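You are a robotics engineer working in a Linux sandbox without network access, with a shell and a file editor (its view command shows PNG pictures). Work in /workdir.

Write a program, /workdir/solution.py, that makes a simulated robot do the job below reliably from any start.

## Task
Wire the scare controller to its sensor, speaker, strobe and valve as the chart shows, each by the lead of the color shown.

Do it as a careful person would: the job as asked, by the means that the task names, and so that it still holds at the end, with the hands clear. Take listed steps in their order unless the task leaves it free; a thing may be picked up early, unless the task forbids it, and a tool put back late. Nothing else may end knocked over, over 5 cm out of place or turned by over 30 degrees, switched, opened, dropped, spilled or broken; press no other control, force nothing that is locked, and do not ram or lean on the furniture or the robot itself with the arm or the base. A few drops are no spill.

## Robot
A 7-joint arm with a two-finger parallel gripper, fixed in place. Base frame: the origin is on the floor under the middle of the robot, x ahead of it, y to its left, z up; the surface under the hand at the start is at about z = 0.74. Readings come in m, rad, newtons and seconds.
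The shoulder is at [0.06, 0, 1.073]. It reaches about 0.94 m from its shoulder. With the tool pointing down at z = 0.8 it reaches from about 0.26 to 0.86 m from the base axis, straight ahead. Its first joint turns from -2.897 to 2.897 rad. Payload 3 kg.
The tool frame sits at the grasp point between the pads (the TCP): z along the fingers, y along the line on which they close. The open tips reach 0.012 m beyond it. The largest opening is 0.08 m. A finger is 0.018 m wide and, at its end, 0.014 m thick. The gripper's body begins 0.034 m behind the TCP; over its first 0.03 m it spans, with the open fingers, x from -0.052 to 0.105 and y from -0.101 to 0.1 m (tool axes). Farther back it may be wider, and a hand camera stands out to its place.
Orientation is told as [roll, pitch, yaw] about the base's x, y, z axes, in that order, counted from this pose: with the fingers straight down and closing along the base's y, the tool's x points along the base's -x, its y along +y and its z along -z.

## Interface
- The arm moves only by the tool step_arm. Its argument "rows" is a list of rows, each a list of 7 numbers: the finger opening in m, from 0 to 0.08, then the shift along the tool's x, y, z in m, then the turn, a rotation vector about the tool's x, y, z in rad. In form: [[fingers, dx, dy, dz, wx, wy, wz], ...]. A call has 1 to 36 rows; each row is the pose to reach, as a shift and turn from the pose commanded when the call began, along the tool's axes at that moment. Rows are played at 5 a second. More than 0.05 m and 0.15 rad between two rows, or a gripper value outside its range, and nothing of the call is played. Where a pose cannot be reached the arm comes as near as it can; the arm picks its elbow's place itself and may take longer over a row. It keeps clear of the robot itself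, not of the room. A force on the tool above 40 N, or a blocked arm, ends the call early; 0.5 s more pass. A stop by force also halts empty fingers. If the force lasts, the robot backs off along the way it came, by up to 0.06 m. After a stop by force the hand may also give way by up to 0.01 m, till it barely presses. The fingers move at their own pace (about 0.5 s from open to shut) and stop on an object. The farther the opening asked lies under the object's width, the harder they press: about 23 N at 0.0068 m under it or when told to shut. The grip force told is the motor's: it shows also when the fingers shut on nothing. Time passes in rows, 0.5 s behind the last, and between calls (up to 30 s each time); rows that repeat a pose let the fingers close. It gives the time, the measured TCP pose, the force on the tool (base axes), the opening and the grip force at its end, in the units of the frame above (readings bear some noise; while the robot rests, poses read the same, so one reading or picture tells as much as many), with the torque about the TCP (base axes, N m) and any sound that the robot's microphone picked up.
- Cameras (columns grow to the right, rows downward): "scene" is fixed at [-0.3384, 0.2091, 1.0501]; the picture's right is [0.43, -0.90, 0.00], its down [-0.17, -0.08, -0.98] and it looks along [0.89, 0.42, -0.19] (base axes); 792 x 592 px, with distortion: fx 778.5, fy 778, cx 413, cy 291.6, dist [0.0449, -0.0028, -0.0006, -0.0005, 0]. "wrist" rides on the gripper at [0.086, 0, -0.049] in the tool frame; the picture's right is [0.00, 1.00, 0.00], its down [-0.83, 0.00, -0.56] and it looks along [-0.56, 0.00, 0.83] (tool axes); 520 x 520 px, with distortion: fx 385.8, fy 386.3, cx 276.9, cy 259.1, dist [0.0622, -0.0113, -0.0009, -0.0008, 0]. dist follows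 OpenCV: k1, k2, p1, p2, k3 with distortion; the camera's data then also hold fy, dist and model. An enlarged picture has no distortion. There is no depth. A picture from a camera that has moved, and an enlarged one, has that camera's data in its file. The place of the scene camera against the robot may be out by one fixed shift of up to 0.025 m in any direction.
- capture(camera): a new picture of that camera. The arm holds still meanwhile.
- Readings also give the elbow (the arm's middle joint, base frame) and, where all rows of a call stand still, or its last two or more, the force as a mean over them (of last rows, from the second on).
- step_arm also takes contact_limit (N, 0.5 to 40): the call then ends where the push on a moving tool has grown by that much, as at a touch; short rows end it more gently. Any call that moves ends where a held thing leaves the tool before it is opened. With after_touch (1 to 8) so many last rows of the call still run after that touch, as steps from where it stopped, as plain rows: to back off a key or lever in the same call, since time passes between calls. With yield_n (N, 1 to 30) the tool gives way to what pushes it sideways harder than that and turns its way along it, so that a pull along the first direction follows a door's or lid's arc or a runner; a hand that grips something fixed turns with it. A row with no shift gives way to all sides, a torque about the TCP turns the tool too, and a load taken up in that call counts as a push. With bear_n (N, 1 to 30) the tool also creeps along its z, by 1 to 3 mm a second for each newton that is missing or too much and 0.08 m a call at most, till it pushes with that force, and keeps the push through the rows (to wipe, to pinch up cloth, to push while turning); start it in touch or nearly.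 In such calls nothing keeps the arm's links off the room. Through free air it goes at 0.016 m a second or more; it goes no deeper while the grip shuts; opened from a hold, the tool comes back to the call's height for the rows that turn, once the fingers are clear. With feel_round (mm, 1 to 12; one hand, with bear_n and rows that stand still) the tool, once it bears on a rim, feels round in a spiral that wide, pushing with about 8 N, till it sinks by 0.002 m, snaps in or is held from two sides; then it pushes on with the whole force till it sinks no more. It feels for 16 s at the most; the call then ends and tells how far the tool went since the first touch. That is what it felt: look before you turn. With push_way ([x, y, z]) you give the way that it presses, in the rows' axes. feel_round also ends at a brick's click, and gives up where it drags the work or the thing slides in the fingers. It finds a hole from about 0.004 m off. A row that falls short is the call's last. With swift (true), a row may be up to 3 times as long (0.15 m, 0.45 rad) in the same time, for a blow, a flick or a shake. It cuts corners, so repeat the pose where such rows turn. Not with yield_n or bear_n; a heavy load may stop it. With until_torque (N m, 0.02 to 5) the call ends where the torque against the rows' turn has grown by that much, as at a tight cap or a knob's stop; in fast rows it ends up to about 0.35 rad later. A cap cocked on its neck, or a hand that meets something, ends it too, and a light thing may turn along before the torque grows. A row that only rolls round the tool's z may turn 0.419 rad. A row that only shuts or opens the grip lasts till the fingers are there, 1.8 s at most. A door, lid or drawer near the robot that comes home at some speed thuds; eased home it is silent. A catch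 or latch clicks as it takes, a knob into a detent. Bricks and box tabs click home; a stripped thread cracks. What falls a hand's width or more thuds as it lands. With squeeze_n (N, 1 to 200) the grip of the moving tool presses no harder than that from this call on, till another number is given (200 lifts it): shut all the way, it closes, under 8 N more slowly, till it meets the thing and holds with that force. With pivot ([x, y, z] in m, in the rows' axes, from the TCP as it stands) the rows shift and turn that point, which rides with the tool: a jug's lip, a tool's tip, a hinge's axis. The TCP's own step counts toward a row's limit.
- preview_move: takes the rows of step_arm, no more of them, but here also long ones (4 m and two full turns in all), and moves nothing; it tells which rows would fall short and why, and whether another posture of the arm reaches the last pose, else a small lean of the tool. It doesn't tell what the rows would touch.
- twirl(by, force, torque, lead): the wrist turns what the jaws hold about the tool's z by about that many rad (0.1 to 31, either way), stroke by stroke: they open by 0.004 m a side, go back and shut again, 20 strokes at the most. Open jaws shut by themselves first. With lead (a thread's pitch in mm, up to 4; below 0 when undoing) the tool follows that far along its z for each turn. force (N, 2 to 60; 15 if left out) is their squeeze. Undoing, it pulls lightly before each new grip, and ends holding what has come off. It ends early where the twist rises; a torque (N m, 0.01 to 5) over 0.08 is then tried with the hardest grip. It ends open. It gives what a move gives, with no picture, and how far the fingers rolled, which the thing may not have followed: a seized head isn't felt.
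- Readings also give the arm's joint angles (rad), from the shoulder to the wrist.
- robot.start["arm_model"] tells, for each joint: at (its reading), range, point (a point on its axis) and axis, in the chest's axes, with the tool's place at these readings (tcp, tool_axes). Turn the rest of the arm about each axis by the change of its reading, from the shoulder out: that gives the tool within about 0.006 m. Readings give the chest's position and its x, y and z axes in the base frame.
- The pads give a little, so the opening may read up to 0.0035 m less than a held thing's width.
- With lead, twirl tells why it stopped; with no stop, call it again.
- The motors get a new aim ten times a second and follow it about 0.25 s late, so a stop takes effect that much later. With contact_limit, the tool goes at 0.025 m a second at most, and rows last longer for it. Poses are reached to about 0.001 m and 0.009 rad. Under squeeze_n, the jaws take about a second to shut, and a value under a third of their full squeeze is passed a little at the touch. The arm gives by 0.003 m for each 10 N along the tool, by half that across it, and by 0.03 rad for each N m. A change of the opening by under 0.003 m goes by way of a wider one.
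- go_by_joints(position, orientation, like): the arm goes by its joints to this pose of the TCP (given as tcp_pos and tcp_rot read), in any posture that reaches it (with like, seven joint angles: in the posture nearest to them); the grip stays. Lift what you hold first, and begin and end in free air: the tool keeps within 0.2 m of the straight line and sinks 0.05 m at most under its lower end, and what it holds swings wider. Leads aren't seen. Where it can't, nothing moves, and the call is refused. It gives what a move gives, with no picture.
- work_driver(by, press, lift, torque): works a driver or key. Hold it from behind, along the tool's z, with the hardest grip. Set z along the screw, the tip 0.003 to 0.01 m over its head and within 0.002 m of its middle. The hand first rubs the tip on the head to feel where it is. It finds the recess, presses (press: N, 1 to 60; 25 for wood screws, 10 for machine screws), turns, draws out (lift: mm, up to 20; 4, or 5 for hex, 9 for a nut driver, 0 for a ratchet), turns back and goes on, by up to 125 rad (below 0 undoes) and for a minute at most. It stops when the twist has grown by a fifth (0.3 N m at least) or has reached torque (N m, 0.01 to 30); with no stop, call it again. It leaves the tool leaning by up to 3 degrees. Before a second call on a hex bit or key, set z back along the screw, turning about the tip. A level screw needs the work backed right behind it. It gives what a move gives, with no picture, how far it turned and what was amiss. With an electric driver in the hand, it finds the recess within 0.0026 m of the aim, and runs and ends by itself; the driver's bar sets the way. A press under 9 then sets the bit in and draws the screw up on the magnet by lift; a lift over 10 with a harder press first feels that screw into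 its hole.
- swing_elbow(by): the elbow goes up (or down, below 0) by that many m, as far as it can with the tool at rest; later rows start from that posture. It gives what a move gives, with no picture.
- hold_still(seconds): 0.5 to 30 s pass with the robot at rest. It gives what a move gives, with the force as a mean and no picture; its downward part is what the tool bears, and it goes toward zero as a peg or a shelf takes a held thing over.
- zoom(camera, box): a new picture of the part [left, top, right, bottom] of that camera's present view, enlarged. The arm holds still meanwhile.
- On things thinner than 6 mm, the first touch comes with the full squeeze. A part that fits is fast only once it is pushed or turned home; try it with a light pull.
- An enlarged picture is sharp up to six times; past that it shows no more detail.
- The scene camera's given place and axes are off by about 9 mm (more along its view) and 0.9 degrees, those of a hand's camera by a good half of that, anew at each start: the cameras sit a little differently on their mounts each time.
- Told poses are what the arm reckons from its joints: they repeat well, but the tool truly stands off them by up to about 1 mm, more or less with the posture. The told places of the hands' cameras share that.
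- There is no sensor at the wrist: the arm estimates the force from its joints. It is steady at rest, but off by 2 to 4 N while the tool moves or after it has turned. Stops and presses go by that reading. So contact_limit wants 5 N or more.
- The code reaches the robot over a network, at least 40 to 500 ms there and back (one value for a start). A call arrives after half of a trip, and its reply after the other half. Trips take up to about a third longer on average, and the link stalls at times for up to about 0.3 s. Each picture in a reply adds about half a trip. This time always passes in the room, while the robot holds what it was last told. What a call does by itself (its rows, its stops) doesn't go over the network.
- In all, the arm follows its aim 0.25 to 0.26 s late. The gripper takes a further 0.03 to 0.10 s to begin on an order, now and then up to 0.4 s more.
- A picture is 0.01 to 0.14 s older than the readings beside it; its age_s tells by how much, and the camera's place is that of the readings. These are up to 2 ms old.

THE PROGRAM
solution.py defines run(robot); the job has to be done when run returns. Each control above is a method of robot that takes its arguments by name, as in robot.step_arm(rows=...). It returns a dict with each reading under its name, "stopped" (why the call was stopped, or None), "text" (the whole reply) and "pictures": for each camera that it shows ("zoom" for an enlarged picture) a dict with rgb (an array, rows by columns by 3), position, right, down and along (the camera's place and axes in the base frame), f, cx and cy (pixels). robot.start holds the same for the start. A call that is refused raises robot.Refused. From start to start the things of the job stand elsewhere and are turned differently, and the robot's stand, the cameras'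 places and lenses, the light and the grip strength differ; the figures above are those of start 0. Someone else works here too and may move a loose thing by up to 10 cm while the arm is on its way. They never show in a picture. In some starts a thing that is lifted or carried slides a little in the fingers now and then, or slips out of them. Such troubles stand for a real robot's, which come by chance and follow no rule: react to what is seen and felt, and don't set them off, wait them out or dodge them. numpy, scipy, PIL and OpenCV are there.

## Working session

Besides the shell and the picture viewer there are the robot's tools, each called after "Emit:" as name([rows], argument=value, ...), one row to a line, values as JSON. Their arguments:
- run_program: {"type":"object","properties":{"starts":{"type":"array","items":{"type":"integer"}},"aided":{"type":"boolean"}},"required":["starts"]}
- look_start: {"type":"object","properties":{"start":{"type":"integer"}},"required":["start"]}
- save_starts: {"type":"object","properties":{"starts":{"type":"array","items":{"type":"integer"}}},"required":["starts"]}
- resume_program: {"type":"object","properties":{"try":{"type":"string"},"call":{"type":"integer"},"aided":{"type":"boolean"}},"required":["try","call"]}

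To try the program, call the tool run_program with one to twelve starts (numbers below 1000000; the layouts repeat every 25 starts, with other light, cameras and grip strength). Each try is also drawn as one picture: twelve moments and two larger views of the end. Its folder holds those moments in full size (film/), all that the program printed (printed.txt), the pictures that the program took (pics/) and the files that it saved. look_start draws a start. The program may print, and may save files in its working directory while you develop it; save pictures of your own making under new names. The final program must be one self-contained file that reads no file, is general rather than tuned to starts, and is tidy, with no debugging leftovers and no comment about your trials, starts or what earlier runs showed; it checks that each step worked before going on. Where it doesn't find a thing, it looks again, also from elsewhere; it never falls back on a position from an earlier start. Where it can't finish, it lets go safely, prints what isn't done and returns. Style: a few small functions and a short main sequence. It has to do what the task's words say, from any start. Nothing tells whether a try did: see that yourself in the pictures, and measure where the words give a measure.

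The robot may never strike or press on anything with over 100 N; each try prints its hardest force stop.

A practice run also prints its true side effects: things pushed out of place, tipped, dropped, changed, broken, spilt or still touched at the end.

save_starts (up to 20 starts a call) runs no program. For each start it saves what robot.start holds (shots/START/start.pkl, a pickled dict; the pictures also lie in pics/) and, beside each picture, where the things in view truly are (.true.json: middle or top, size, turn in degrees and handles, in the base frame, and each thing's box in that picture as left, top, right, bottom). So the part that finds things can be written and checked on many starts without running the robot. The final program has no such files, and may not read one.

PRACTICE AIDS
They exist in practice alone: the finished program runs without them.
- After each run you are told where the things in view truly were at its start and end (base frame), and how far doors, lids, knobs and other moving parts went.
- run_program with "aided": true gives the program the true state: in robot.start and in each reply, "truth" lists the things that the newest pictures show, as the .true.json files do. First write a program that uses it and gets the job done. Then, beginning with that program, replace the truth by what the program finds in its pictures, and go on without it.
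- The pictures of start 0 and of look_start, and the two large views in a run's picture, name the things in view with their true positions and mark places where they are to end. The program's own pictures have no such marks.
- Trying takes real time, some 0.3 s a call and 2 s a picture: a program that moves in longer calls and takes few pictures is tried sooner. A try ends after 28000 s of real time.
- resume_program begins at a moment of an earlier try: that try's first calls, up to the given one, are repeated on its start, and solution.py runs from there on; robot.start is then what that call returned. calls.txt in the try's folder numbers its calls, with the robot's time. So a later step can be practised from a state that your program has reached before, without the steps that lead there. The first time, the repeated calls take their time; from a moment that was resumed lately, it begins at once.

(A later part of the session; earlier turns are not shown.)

```bash
cd /workdir && ls runs | tail -15 && cat runs/023_start130/calls.txt && cat runs/023_start130/printed.txt && ls runs/023_start130/pics
```

```text
022_start117
022_start121
022_start124
023_start125
023_start126
023_start130
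023_start132
023_start133
023_start139
023_start140
023_start141
023_start143
023_start144
023_start145
023_start147
1 2.8 s step_arm
2 3.4 s capture
3 4.5 s step_arm
4 5.0 s capture
5 6.2 s step_arm
6 6.4 s capture
7 7.6 s step_arm
8 7.9 s capture
9 9.1 s step_arm
10 9.4 s capture
11 10.6 s step_arm
12 10.9 s capture
13 12.1 s step_arm
14 12.4 s capture
15 14.5 s step_arm
16 14.7 s capture
17 16.5 s step_arm
18 17.9 s step_arm
19 20.2 s step_arm
20 21.2 s step_arm
The wiring isn't done: the arm doesn't reach there
000_scene.json
000_scene.png
000_wrist.json
000_wrist.png
003_wrist.json
003_wrist.png
006_wrist.json
006_wrist.png
009_wrist.json
009_wrist.png
011_wrist.json
011_wrist.png
013_wrist.json
013_wrist.png
016_wrist.json
016_wrist.png
018_wrist.json
018_wrist.png
020_wrist.json
020_wrist.png
```

```bash
cd /workdir && wc -l dev/sol.py && sed -n 1,520p dev/sol.py
```

```text
969 dev/sol.py
"""Wire the scare controller to its four devices as the chart shows.

The hand camera finds the row of boxes, is calibrated on their jacks and on the finger pads, and
reads the chart's colors. Then the robot looks over the table before every step: it lays leads out
of each other's way, pushes each plug in till it snaps, and at last checks that all are home.

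Places are in the row's frame: x along the boxes, y into them from their front faces, z up from
the table. Poses are 4 x 4 matrices; a plug's x axis points along its pin.
"""
from collections import Counter, namedtuple
from contextlib import suppress
from itertools import product

import cv2
import numpy as np
from scipy.optimize import least_squares
from scipy.spatial.transform import Rotation

TABLE_Z = 0.74
JACK_X = {"SENSOR": -0.245, "STROBE": -0.15, "TRIG": -0.06, "AUDIO": -0.02,
          "OUT 1": 0.02, "OUT 2": 0.06, "SPEAKER": 0.15, "VALVE": 0.245}
JACK_Z = 0.036
RINGED_JACKS = ("STROBE", "TRIG", "AUDIO", "OUT 1", "OUT 2", "SPEAKER")
# The chart's rows from the top: the two jacks, and the length of the pin that they take.
CHART_ROWS = ((("TRIG", "SENSOR"), 0.014), (("AUDIO", "SPEAKER"), 0.014),
              (("OUT 1", "STROBE"), 0.010), (("OUT 2", "VALVE"), 0.010))
# Hue and its tolerance in degrees, and the least saturation.
LEAD_TINTS = {"yellow": (51, 11, 0.52), "green": (128, 42, 0.33),
              "red": (358, 20, 0.42), "blue": (225, 20, 0.52)}
# How much paler a held plug's back and its top may look; the top mirrors what is behind it.
SHEENS = {"yellow": (1, 1.8), "green": (1.3, 3.3), "red": (1, 2.2), "blue": (1.5, 2.6)}
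SPEAKER_TINT, DOME_TINT = (285, 35, 0.25), (27, 10, 0.7)

BODY = np.array([0.013, 0.0065, 0.0065])  # half the size of a plug's body
BOOT_END = -0.023
HOME_GAP = 0.00105  # the most that shows between a seated plug and its box
LEAN = 18  # degrees that the hand leans back to stay clear of the boxes
GENTLE, FIRM = 5, 200  # limits of the squeeze, in newtons
CORD_Z, GRASP_Z, OVER_PIN_Z, DRAG_Z, CARRY_Z, HOVER_Z = 0.0135, 0.0158, 0.0225, 0.06, 0.08, 0.11
LOOP_Y = -0.155  # a lead that is plugged in hangs out nearly so far
BRINK_Y, HANGING_Y = -0.235, -0.27  # plugs seen beyond these are at the table's edge, or over it
MAP_X, MAP_Y = np.arange(-0.42, 0.40, 0.001), np.arange(-0.30, 0.04, 0.001)
# What the hand keeps clear of, as blocks on the table: least x and y, greatest x, y and z.
TRAY, WALL = (-0.44, -0.135, -0.32, -0.005, 0.024), (0.38, -1, 1, 1, 1)
SOLIDS = (TRAY, WALL, (-0.285, -0.002, 0.285, 0.1, 0.012),  # plank
          (-0.276, 0, 0.276, 0.1, 0.065),  # boxes
          (-0.264, 0.011, -0.226, 0.1, 0.082),  # the sensor's dome
          (-0.168, 0.011, -0.132, 0.1, 0.095),  # the strobe's dome
          (0.228, 0.011, 0.262, 0.1, 0.09))  # the valve's coil
# How far a plug may be from where it is expected: three shifts and three turns, in its own axes.
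ON_TABLE = np.array([0.004, 0.004, 0.001, 0.1, 0.04, 0.2])
IN_FINGERS = np.array([0.002, 0.001, 0.004, 0.02, 0.08, 0.01])
# How much worse a pinch on a plug's ends is when the fingers are askew by so many degrees.
ASKEW_COSTS = {0: 0, 8: 0.13, 16: 0.4, 28: 1.0, 48: 0.8}

Lead = namedtuple("Lead", "color jacks pin")
Plug = namedtuple("Plug", "lead pose")
Scene = namedtuple("Scene", "loose plugged masks clutter")
Step = namedtuple("Step", "aim grasp")
Grasp = namedtuple("Grasp", "cost hold pose plug")
# The ways to hold a lead: the opening, and the least and greatest width that the fingers then read.
Hold = namedtuple("Hold", "name opening least most")
HOLDS = SIDES, REVERSED, ENDS, CORD = (
    Hold("sides", 0.024, 0.011, 0.0137), Hold("sides, reversed", 0.024, 0.011, 0.0137),
    Hold("ends", 0.04, 0.011, 0.03), Hold("cord", 0.014, 0.0008, 0.005))


class Setback(Exception):
    """A step didn't work; the hand has to let go and look again."""


# ---------------------------------------------------------------- geometry

def make_pose(place=(0, 0, 0), rotvec=(0, 0, 0)):
    pose = np.eye(4)
    pose[:3, :3] = Rotation.from_rotvec(rotvec).as_matrix()
    pose[:3, 3] = place
    return pose


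def flat_pose(place, yaw):
    return make_pose(place, (0, 0, np.radians(yaw)))


def tool_pose(place, yaw, lean=LEAN):
    """Fingers down and camera facing along yaw, leaning back."""
    return flat_pose(place, yaw) @ make_pose(rotvec=(0, np.radians(180 - lean), 0))


def moved(pose, by):
    return make_pose(by) @ pose


def at_height(pose, z):
    return moved(pose, (0, 0, z - pose[2, 3]))


def apply(pose, points):
    return np.asarray(points) @ pose[:3, :3].T + pose[:3, 3]


def heading(vector):
    return np.degrees(np.arctan2(vector[1], vector[0]))


def rotvec_of(pose):
    return Rotation.from_matrix(pose[:3, :3]).as_rotvec()


def lattice(xs, ys, zs):
    return np.stack(np.meshgrid(xs, ys, zs, indexing="ij"), -1).squeeze()


def jack_place(jack):
    return np.array([JACK_X[jack], 0, JACK_Z])


inverse = np.linalg.inv
PLUG_CORE = lattice(np.linspace(-0.02, 0.01, 9), (-0.002, 0.002), 0)
UNIT_SQUARE = lattice(np.linspace(-0.5, 0.5, 31), np.linspace(-0.5, 0.5, 21), 0)
FINGERS_DOWN = tool_pose((0, 0, 0), 0, lean=0)
CAMERA = make_pose((0.0858, 0, -0.0488), (0, -0.5972, 0)) @ flat_pose((0, 0, 0), 90)


# ---------------------------------------------------------------- camera and arm

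class View:
    """A picture with its camera's pose."""

    def __init__(self, picture, gains=1.0):
        self.rgb = (picture["rgb"] * gains / 255).astype(np.float32)
        self.lens = np.array([[picture["f"], 0, picture["cx"]],
                              [0, picture.get("fy", picture["f"]), picture["cy"]], [0, 0, 1]])
        self.dist = np.array(picture.get("dist", np.zeros(5)), float)
        self.told = np.eye(4)
        self.told[:3] = np.transpose([picture[k] for k in ("right", "down", "along", "position")])
        self.pose = self.told
        self.hsv = cv2.cvtColor(cv2.GaussianBlur(self.rgb, (0, 0), 0.8), cv2.COLOR_RGB2HSV)

    def pixels(self, points):
        local = apply(inverse(self.pose), points)
        x, y = (local[..., i] / np.maximum(local[..., 2], 1e-4) for i in (0, 1))
        k1, k2, p1, p2, k3 = self.dist
        r = np.minimum(x * x + y * y, 2)
        swell = 1 + r * (k1 + r * (k2 + r * k3))
        bent = np.stack([x * swell + 2 * p1 * x * y + p2 * (r + 2 * x * x),
                         y * swell + 2 * p2 * x * y + p1 * (r + 2 * y * y)], -1)
        return bent * self.lens.diagonal()[:2] + self.lens[:2, 2]

    def rays(self, pixels):
        flat = cv2.undistortPoints(np.array(pixels, float).reshape(-1, 1, 2), self.lens, self.dist)
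        rays = np.c_[flat[:, 0], np.ones(len(flat))] @ self.pose[:3, :3].T
        return rays / np.linalg.norm(rays, axis=1, keepdims=True)

    def on_plane(self, pixels, axis, value):
        rays = self.rays(pixels)
        return self.pose[:3, 3] + rays * ((value - self.pose[axis, 3]) / rays[:, [axis]])

    def sample(self, image, points):
        """The image's values at a grid of points in space; 0 where they are out of view."""
        return cv2.remap(image.astype(np.float32), self.pixels(points).astype(np.float32), None,
                         cv2.INTER_LINEAR)

    def mask(self, tint, paleness=1):
        hue, saturation, value = cv2.split(self.hsv)
        near = abs((hue - tint[0] + 180) % 360 - 180) < tint[1]
        vivid = (saturation * paleness > tint[2]) & (value * saturation * paleness > 0.04)
        return (near & vivid).astype(np.uint8)


class Hand:
    """The arm, the gripper and the hand camera, in the frame self.origin."""

    def __init__(self, robot):
        self.robot, self.reading = robot, robot.start
        self.origin, self.mount_error, self.gains = np.eye(4), np.eye(4), np.ones(3)
        self.opening = 0.08

    @property
    def pose(self):
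        turn = Rotation.from_euler("xyz", self.reading["tcp_rot"]).as_rotvec()
        return inverse(self.origin) @ make_pose(self.reading["tcp_pos"], turn) @ FINGERS_DOWN

    @property
    def shoulder(self):
        start = self.robot.start
        return apply(inverse(self.origin),
                     np.add(start["chest position"], start["arm_model"]["point"][0]))

    def wrist_turn(self, pose):
        """The tool's yaw, counted from the middle of the last joint's range."""
        return (heading(-pose[:3, 0]) - heading(pose[:3, 3] - self.shoulder) + 135) % 360 - 180

    def stretch(self, pose):
        """The share of the arm's length that the pose needs."""
        x, y, z = apply(inverse(pose), self.shoulder)
        return np.hypot(np.hypot(x, y) - 0.088, z + 0.207) / 0.719

    def reaches(self, pose):
        return self.stretch(pose) < 0.992 and abs(self.wrist_turn(pose)) < 145

    def play(self, steps, **options):
        """Run poses given from the commanded one; tell whether they ran to their end."""
        rows = [[self.opening, *step[:3, 3].tolist(), *rotvec_of(step).tolist()] for step in steps]
        self.reading = self.robot.step_arm(rows=rows, **options)
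        return not self.reading["stopped"]

    def path(self, goal, stride):
        """Steps along a straight line, turning the way round that the wrist allows."""
        start = self.pose
        way = goal[:3, 3] - start[:3, 3]
        yaw = heading(goal[:3, 0]) - heading(start[:3, 0])
        yaw += 360 * round((self.wrist_turn(goal) - self.wrist_turn(start) - yaw) / 360)
        tilt = rotvec_of(inverse(flat_pose((0, 0, 0), yaw) @ start) @ goal)
        angle = np.radians(abs(yaw)) + np.linalg.norm(tilt)
        count = int(max(np.linalg.norm(way) / stride, angle / 0.14)) + 1
        level = moved(start, -start[:3, 3])
        return [inverse(level) @ flat_pose(way * t, yaw * t) @ level @ make_pose(rotvec=tilt * t)
                for t in np.linspace(0, 1, count + 1)[1:]]

    def travel(self, goal, stride=0.04, **options):
        """Go as near to the pose as the arm can; give the distance that is left."""
        steps = self.path(goal, stride)
        if not self.play((steps + steps[-1:])[:36], **options):
            raise Setback(self.reading["stopped"])
        if len(steps) > 36:
            self.play(self.path(goal, stride)[:36], **options)
        return np.linalg.norm((self.pose - goal)[:3, 3])

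    def go(self, goal, stride=0.04):
        if self.travel(goal, stride) > 0.008:
            raise Setback("the arm doesn't reach there")

    def settle(self, goal, within):
        """Go gently and correct what is left."""
        for _ in range(3):
            if self.travel(goal, 0.015, contact_limit=12) < within:
                return

    def unwind(self, goal):
        """Go to a pose in free air by the joints, setting the elbow upright."""
        pose = self.origin @ goal @ inverse(FINGERS_DOWN)
        turn = Rotation.from_matrix(pose[:3, :3]).as_euler("xyz")
        like = np.multiply(self.robot.start["joint angles"], (0, 1, 0, 1, 0, 1, 0))
        like[0] = np.radians(heading(pose[:3, 3] - apply(self.origin, self.shoulder)))
        like[6] = like[0] - turn[2]
        with suppress(self.robot.Refused):
            self.reading = self.robot.go_by_joints(
                position=pose[:3, 3].tolist(), orientation=turn.tolist(), like=like.tolist())

    def shift(self, by, **options):
        """Move slowly from the commanded pose, also while in touch."""
        way = self.pose[:3, :3].T @ by
        count = min(int(np.linalg.norm(way) / 0.0015) + 1, 34)
        steps = [make_pose(way * min(i / count, 1)) for i in range(1, count + 2)]
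        return self.play(steps, **options)

    def grip(self, opening, force=FIRM):
        self.opening = opening
        self.play([np.eye(4)] * 3, squeeze_n=force)
        return self.reading["grip_width"]

    def aim(self, target, distance, yaw=90, lean=0):
        """Go to where the camera looks at the target from that distance."""
        pose = tool_pose((0, 0, 0), yaw, lean)
        pose = moved(pose, target - apply(pose @ CAMERA, (0, 0, distance)))
        short = self.travel(pose) > 0.01
        if pose[2, 3] > 0.4 and (short or abs(self.reading["joint angles"][2]) > 0.25):
            self.unwind(pose)

    def look(self, at=None, size=None):
        """A picture by the hand camera, or its enlarged part of that size around a point."""
        if at is None:
            return self.placed(self.robot.capture(camera="wrist")["pictures"]["wrist"])
        whole = View(self.robot.start["pictures"]["wrist"])
        whole.pose = self.pose @ CAMERA @ self.mount_error
        side = min(whole.rgb.shape[:2])
        half = int(min(whole.lens[0, 0] * size / apply(inverse(whole.pose), at)[2], side) / 2)
        u, v = np.clip(whole.pixels(at), half, side - half).astype(int).tolist()
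        reply = self.robot.zoom(camera="wrist", box=[u - half, v - half, u + half, v + half])
        return self.placed(reply["pictures"]["zoom"])

    def placed(self, picture):
        view = View(picture, self.gains)
        view.pose = inverse(self.origin) @ view.told @ self.mount_error
        return view


# ---------------------------------------------------------------- the boxes and the chart

def disk(width):
    return cv2.getStructuringElement(cv2.MORPH_ELLIPSE, (width, width))


def patches(view, tint, height):
    """The places of the larger patches of a tint, taken to be at that height."""
    mask = cv2.morphologyEx(view.mask(tint), cv2.MORPH_OPEN, disk(3))
    _, _, stats, middles = cv2.connectedComponentsWithStats(
        cv2.morphologyEx(mask, cv2.MORPH_CLOSE, disk(25)))
    for area, middle in zip(stats[1:, cv2.CC_STAT_AREA], middles[1:]):
        place = view.on_plane(middle, 2, height)[0]
        if np.sqrt(area) * apply(inverse(view.pose), place)[2] / view.lens[0, 0] > 0.022:
            yield place


def spot_row(view):
    """The row's rough pose from the purple speaker and the strobe's orange dome, or None."""
    for speaker, dome in product(patches(view, SPEAKER_TINT, TABLE_Z + 0.04),
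                                 patches(view, DOME_TINT, TABLE_Z + 0.08)):
        if abs(np.linalg.norm((speaker - dome)[:2]) - JACK_X["SPEAKER"] + JACK_X["STROBE"]) < 0.045:
            middle = flat_pose((*(speaker + dome)[:2] / 2, TABLE_Z), heading(speaker - dome))
            return middle @ make_pose((0, -0.022, 0))
    return None


def find_row(hand):
    """Look for the row where the scene camera shows it, else all around the hand's start."""
    seen = spot_row(View(hand.robot.start["pictures"]["scene"]))
    bearing = heading(hand.pose[:3, 3])
    guesses = [flat_pose((0, 0, TABLE_Z), bearing + turn - 90) @ make_pose((0, 0.7, 0))
               for turn in (0, 25, 50, -25, -50)]
    for row in guesses if seen is None else [seen] + guesses:
        for _ in range(2):
            hand.aim(apply(row, (0, -0.03, JACK_Z)), 0.48, heading(row[:3, 1]))
            row = spot_row(hand.look())
            if row is None:
                break
        else:
            return row
    raise Setback("the row of boxes isn't in sight")


def best_match(patch, template):
    """The score of the template's best place, and that place in cells from the patch's middle."""
    scores = cv2.matchTemplate(patch, cv2.GaussianBlur(template.astype(np.float32), (0, 0), 1),
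                               cv2.TM_CCOEFF_NORMED)
    cell = np.unravel_index(scores.argmax(), scores.shape)
    return scores.max(), cell - (np.array(scores.shape) - 1) / 2


def find_rings(view, within):
    """Pairs of a jack's place and the pixel at which its light ring shows."""
    cell = 0.0002
    radius = np.hypot(*np.mgrid[-47:48, -47:48]) * cell
    span = np.arange(-47 - round(within / cell), 48 + round(within / cell)) * cell
    for place in map(jack_place, RINGED_JACKS):
        patch = view.sample(view.rgb.mean(2), place + lattice(span, 0, span))
        score, (x, z) = best_match(patch, (radius > 0.003) & (radius < 0.0075))
        if score > 0.72 and patch.all():
            yield place, view.pixels(place + (x * cell, 0, z * cell))


def find_pads(hand, view):
    """Pairs of a dark finger pad's outer corner, in the tool's frame, and its pixel."""
    cell = 0.0001
    span = np.arange(-80, 81) * cell
    view.pose = CAMERA @ hand.mount_error
    for side in (-1, 1):
        corner = np.array([0.009, side * (hand.reading["grip_width"] / 2 + 0.009), 0.0095])
        patch = view.sample(view.rgb.max(2), corner + lattice(0, side * span, span))
        score, (y, z) = best_match(np.log(patch + 0.04), np.mgrid[-30:31, -30:31].max(0) > 0)
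        if score > 0.85:
            yield corner, view.pixels(corner + (0, side * y * cell, z * cell))


def adjust(hand, rings, pads=()):
    """Fit the row's pose and the camera's mounting error to the marks seen so far."""
    rough = hand.origin

    def misses(x):
        hand.origin = rough @ make_pose(x[:3], (0, 0, x[3]))
        hand.mount_error = make_pose(x[4:7], x[7:])
        parts = [x[4:7] * 60, x[7:] * 30, [(hand.origin[2, 3] - TABLE_Z) * 60]]
        for view, place, pixel in rings:
            view.pose = inverse(hand.origin) @ view.told @ hand.mount_error
            parts.append(view.pixels(place) - pixel)
        for view, place, pixel in pads:
            view.pose = CAMERA @ hand.mount_error
            parts.append((view.pixels(place) - pixel) * 2)
        return np.concatenate(parts)

    return misses(least_squares(misses, np.zeros(10), loss="soft_l1", x_scale=0.01).x)


def calibrate(hand):
    """Find the row exactly, with the camera's mounting error and its white balance."""
    rings = []
    for x, distance, yaw, lean in ((0, 0.42, 90, LEAN), (0, 0.3, 90, -5), (0.1, 0.26, 120, 5),
                                   (0.09, 0.17, 90, LEAN), (-0.1, 0.26, 60, 5),
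                                   (-0.13, 0.2, 90, LEAN)):
        hand.aim((x, 0, JACK_Z), distance, yaw, lean)
        view = hand.look()
        rings += [(view, *mark) for mark in find_rings(view, 0.01 if rings else 0.019)]
        adjust(hand, rings)
    white = view.sample(view.rgb, jack_place("SENSOR") + lattice(
        np.linspace(0.011, 0.02, 10), 0, np.linspace(-0.012, 0, 10))).mean((0, 1))
    if len(rings) < 12 or not white.all():
        raise Setback("the jacks aren't in sight")
    hand.gains = white.mean() / white
    hand.opening = 0.05
    for x in (0, 0.1, -0.1, 0.2):
        hand.go(tool_pose((x, -0.22, 0.12), 90, -15))
        view = hand.look()
        pads = [(view, *mark) for mark in find_pads(hand, view)]
        if len(pads) == 2 and np.median(abs(adjust(hand, rings, pads))) < 1:
            return
    raise Setback("the hand camera can't be calibrated")


def read_chart(hand):
    """The leads, by the order of the colored bars on the chart behind the boxes."""
    hand.opening = 0.08
    for x, distance in ((0, 0.55), (0.08, 0.48), (-0.08, 0.48)):
        hand.aim((x, 0.22, 0.13), distance, lean=25)
        view, bars = hand.look(), []
        for color, tint in LEAD_TINTS.items():
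            mask = cv2.morphologyEx(view.mask(tint, 1.4), cv2.MORPH_CLOSE, np.ones((1, 25)))
            for outline in cv2.findContours(mask, cv2.RETR_EXTERNAL, cv2.CHAIN_APPROX_NONE)[0]:
                points = view.on_plane(outline, 1, 0.22)
                length, _, height = np.ptp(points, axis=0)
                if length > max(0.11, 1.8 * height) and points[:, 2].min() > -0.15:
                    bars.append((points[:, 2].mean(), color))
        colors = [color for _, color in sorted(bars, reverse=True)]
        if sorted(colors) == sorted(LEAD_TINTS):
            return [Lead(color, *row) for color, row in zip(colors, CHART_ROWS)]
    raise Setback("the chart can't be read")


# ---------------------------------------------------------------- plugs in pictures

def plug_distance(points):
    """The signed distance of points from a plug's rounded body, its boot and its cord."""
    beyond = abs(points) - BODY + 0.0022
    body = np.linalg.norm(np.maximum(beyond, 0), axis=-1) + np.minimum(beyond.max(-1), 0) - 0.0022
    along = points[..., 0]
    radius = np.interp(along, (BOOT_END - 0.001, BOOT_END, -BODY[0]), (0.002, 0.0028, 0.004))
    tail = np.maximum(np.linalg.norm(points[..., 1:], axis=-1) - radius, along)
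    return np.minimum(body, tail)


def held_mask(view, plug):
    """The color of a plug in the fingers, with its pale top and without its dark reflections."""
    near_half = np.arange(len(view.rgb))[:, None] < len(view.rgb) * 0.49
    value = view.hsv[..., 2]
    bright = value > 0.28 * np.median(view.sample(value, apply(plug.pose, PLUG_CORE)))
    paleness = np.where(near_half, *SHEENS[plug.lead.color])
    return bright & view.mask(LEAD_TINTS[plug.lead.color], paleness)


def outline_rays(view, plug, mask):
    """Rays along the outline of the mask near the plug, except where another lead hides it."""
    pieces = cv2.connectedComponents(cv2.morphologyEx(mask, cv2.MORPH_OPEN, disk(5)))[1]
    middle = view.pixels(apply(plug.pose, PLUG_CORE)).astype(int).clip(0, len(mask) - 1)
    mask = (np.isin(pieces, pieces[middle[..., 1], middle[..., 0]]) & (pieces > 0)).astype(np.uint8)
    others = sum(view.mask(tint) for color, tint in LEAD_TINTS.items() if color != plug.lead.color)
    others = cv2.dilate(cv2.morphologyEx(others, cv2.MORPH_OPEN, disk(5)), disk(11))
    rows, columns = np.nonzero(cv2.morphologyEx(mask, cv2.MORPH_GRADIENT, disk(3)) > others)
    if len(rows) < 50:
        raise Setback(f"the {plug.lead.color} plug isn't in sight")
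    return view.rays(np.c_[columns, rows][::7])


def fit_plug(view, plug, mask, leeway):
    """The pose near the plug's at which its shape meets its outline in the picture."""
    rays, eye = outline_rays(view, plug, mask), view.pose[:3, 3]
    depths = np.linalg.norm(plug.pose[:3, 3] - eye) + np.linspace(-0.035, 0.025, 61)
    lines = eye + rays[:, None] * depths[:, None]

    def pose_of(x):
        return plug.pose @ make_pose(*(x * leeway).reshape(2, 3))

    def misses(x, lines, scale):
        gaps = plug_distance(apply(inverse(pose_of(x)), lines)).min(1) / scale
        return np.r_[gaps / np.hypot(1, gaps), x]

    x = np.zeros(6)
    for scale in (0.003, 0.001, 0.0004):
        local = apply(inverse(pose_of(x)), lines)
        gaps = plug_distance(local)
        along = local[np.arange(len(local)), gaps.argmin(1), 0]
        near = lines[(abs(gaps.min(1)) < 0.002 + 2 * scale) & (along > BOOT_END)]
        fit = least_squares(misses, x, args=(near, scale), max_nfev=15)
        x = fit.x
    met = (abs(fit.fun[:-6]) < 0.7).sum()
    filled = view.sample(mask, apply(pose_of(x), PLUG_CORE)).mean()
    if met < max(40, 0.45 * len(near)) or filled < 0.5:
        raise Setback(f"the {plug.lead.color} plug isn't where it was expected")
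    return Plug(plug.lead, pose_of(x))


def plug_template(yaw):
    """Weights on the map that favor a plug's shape and an empty rim around it."""
    span = np.arange(-30, 31) * 0.001
    local = apply(flat_pose((0, 0, 0), -yaw), lattice(span, span, 0))
    gap = np.where(local[..., 0] > -0.03, plug_distance(local), 1)
    inside, rim = gap < 0, (gap > 0.001) & (gap < 0.006)
    return inside / inside.sum() - rim / rim.sum()


def find_plugs(lead, masks):
    """The lead's plugs on the map; where another lead lies, a plug may be hidden."""
    picture = 0.6 * masks[lead.color] + 0.4 * np.minimum(sum(masks.values()), 1)
    yaws = range(0, 360, 10)
    scores = np.array([cv2.filter2D(picture, -1, plug_template(yaw)) for yaw in yaws])
    for _ in range(2):
        turn, x, y = np.unravel_index(scores.argmax(), scores.shape)
        if scores[turn, x, y] > 0.55:
            yield Plug(lead, flat_pose((MAP_X[x], MAP_Y[y], BODY[2]), yaws[turn]))
        scores[:, max(x - 30, 0):x + 31, max(y - 30, 0):y + 31] = 0


def read_scene(views, leads):
    """The loose plugs, the jacks that hold their plug, and maps of the leads."""
    table = lattice(MAP_X, MAP_Y, BODY[2])
    off_tray = (table[..., 0] > TRAY[2] + 0.004) | (table[..., 1] < TRAY[1])
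    masks = {color: off_tray * np.max([view.sample(view.mask(tint), table) for view in views], 0)
             for color, tint in LEAD_TINTS.items()}
    bulk = {color: mask + 2 * cv2.morphologyEx(mask, cv2.MORPH_OPEN, disk(9))
            for color, mask in masks.items()}
    scene = Scene([], set(), masks, {color: sum(bulk.values()) - bulk[color] for color in bulk})
```

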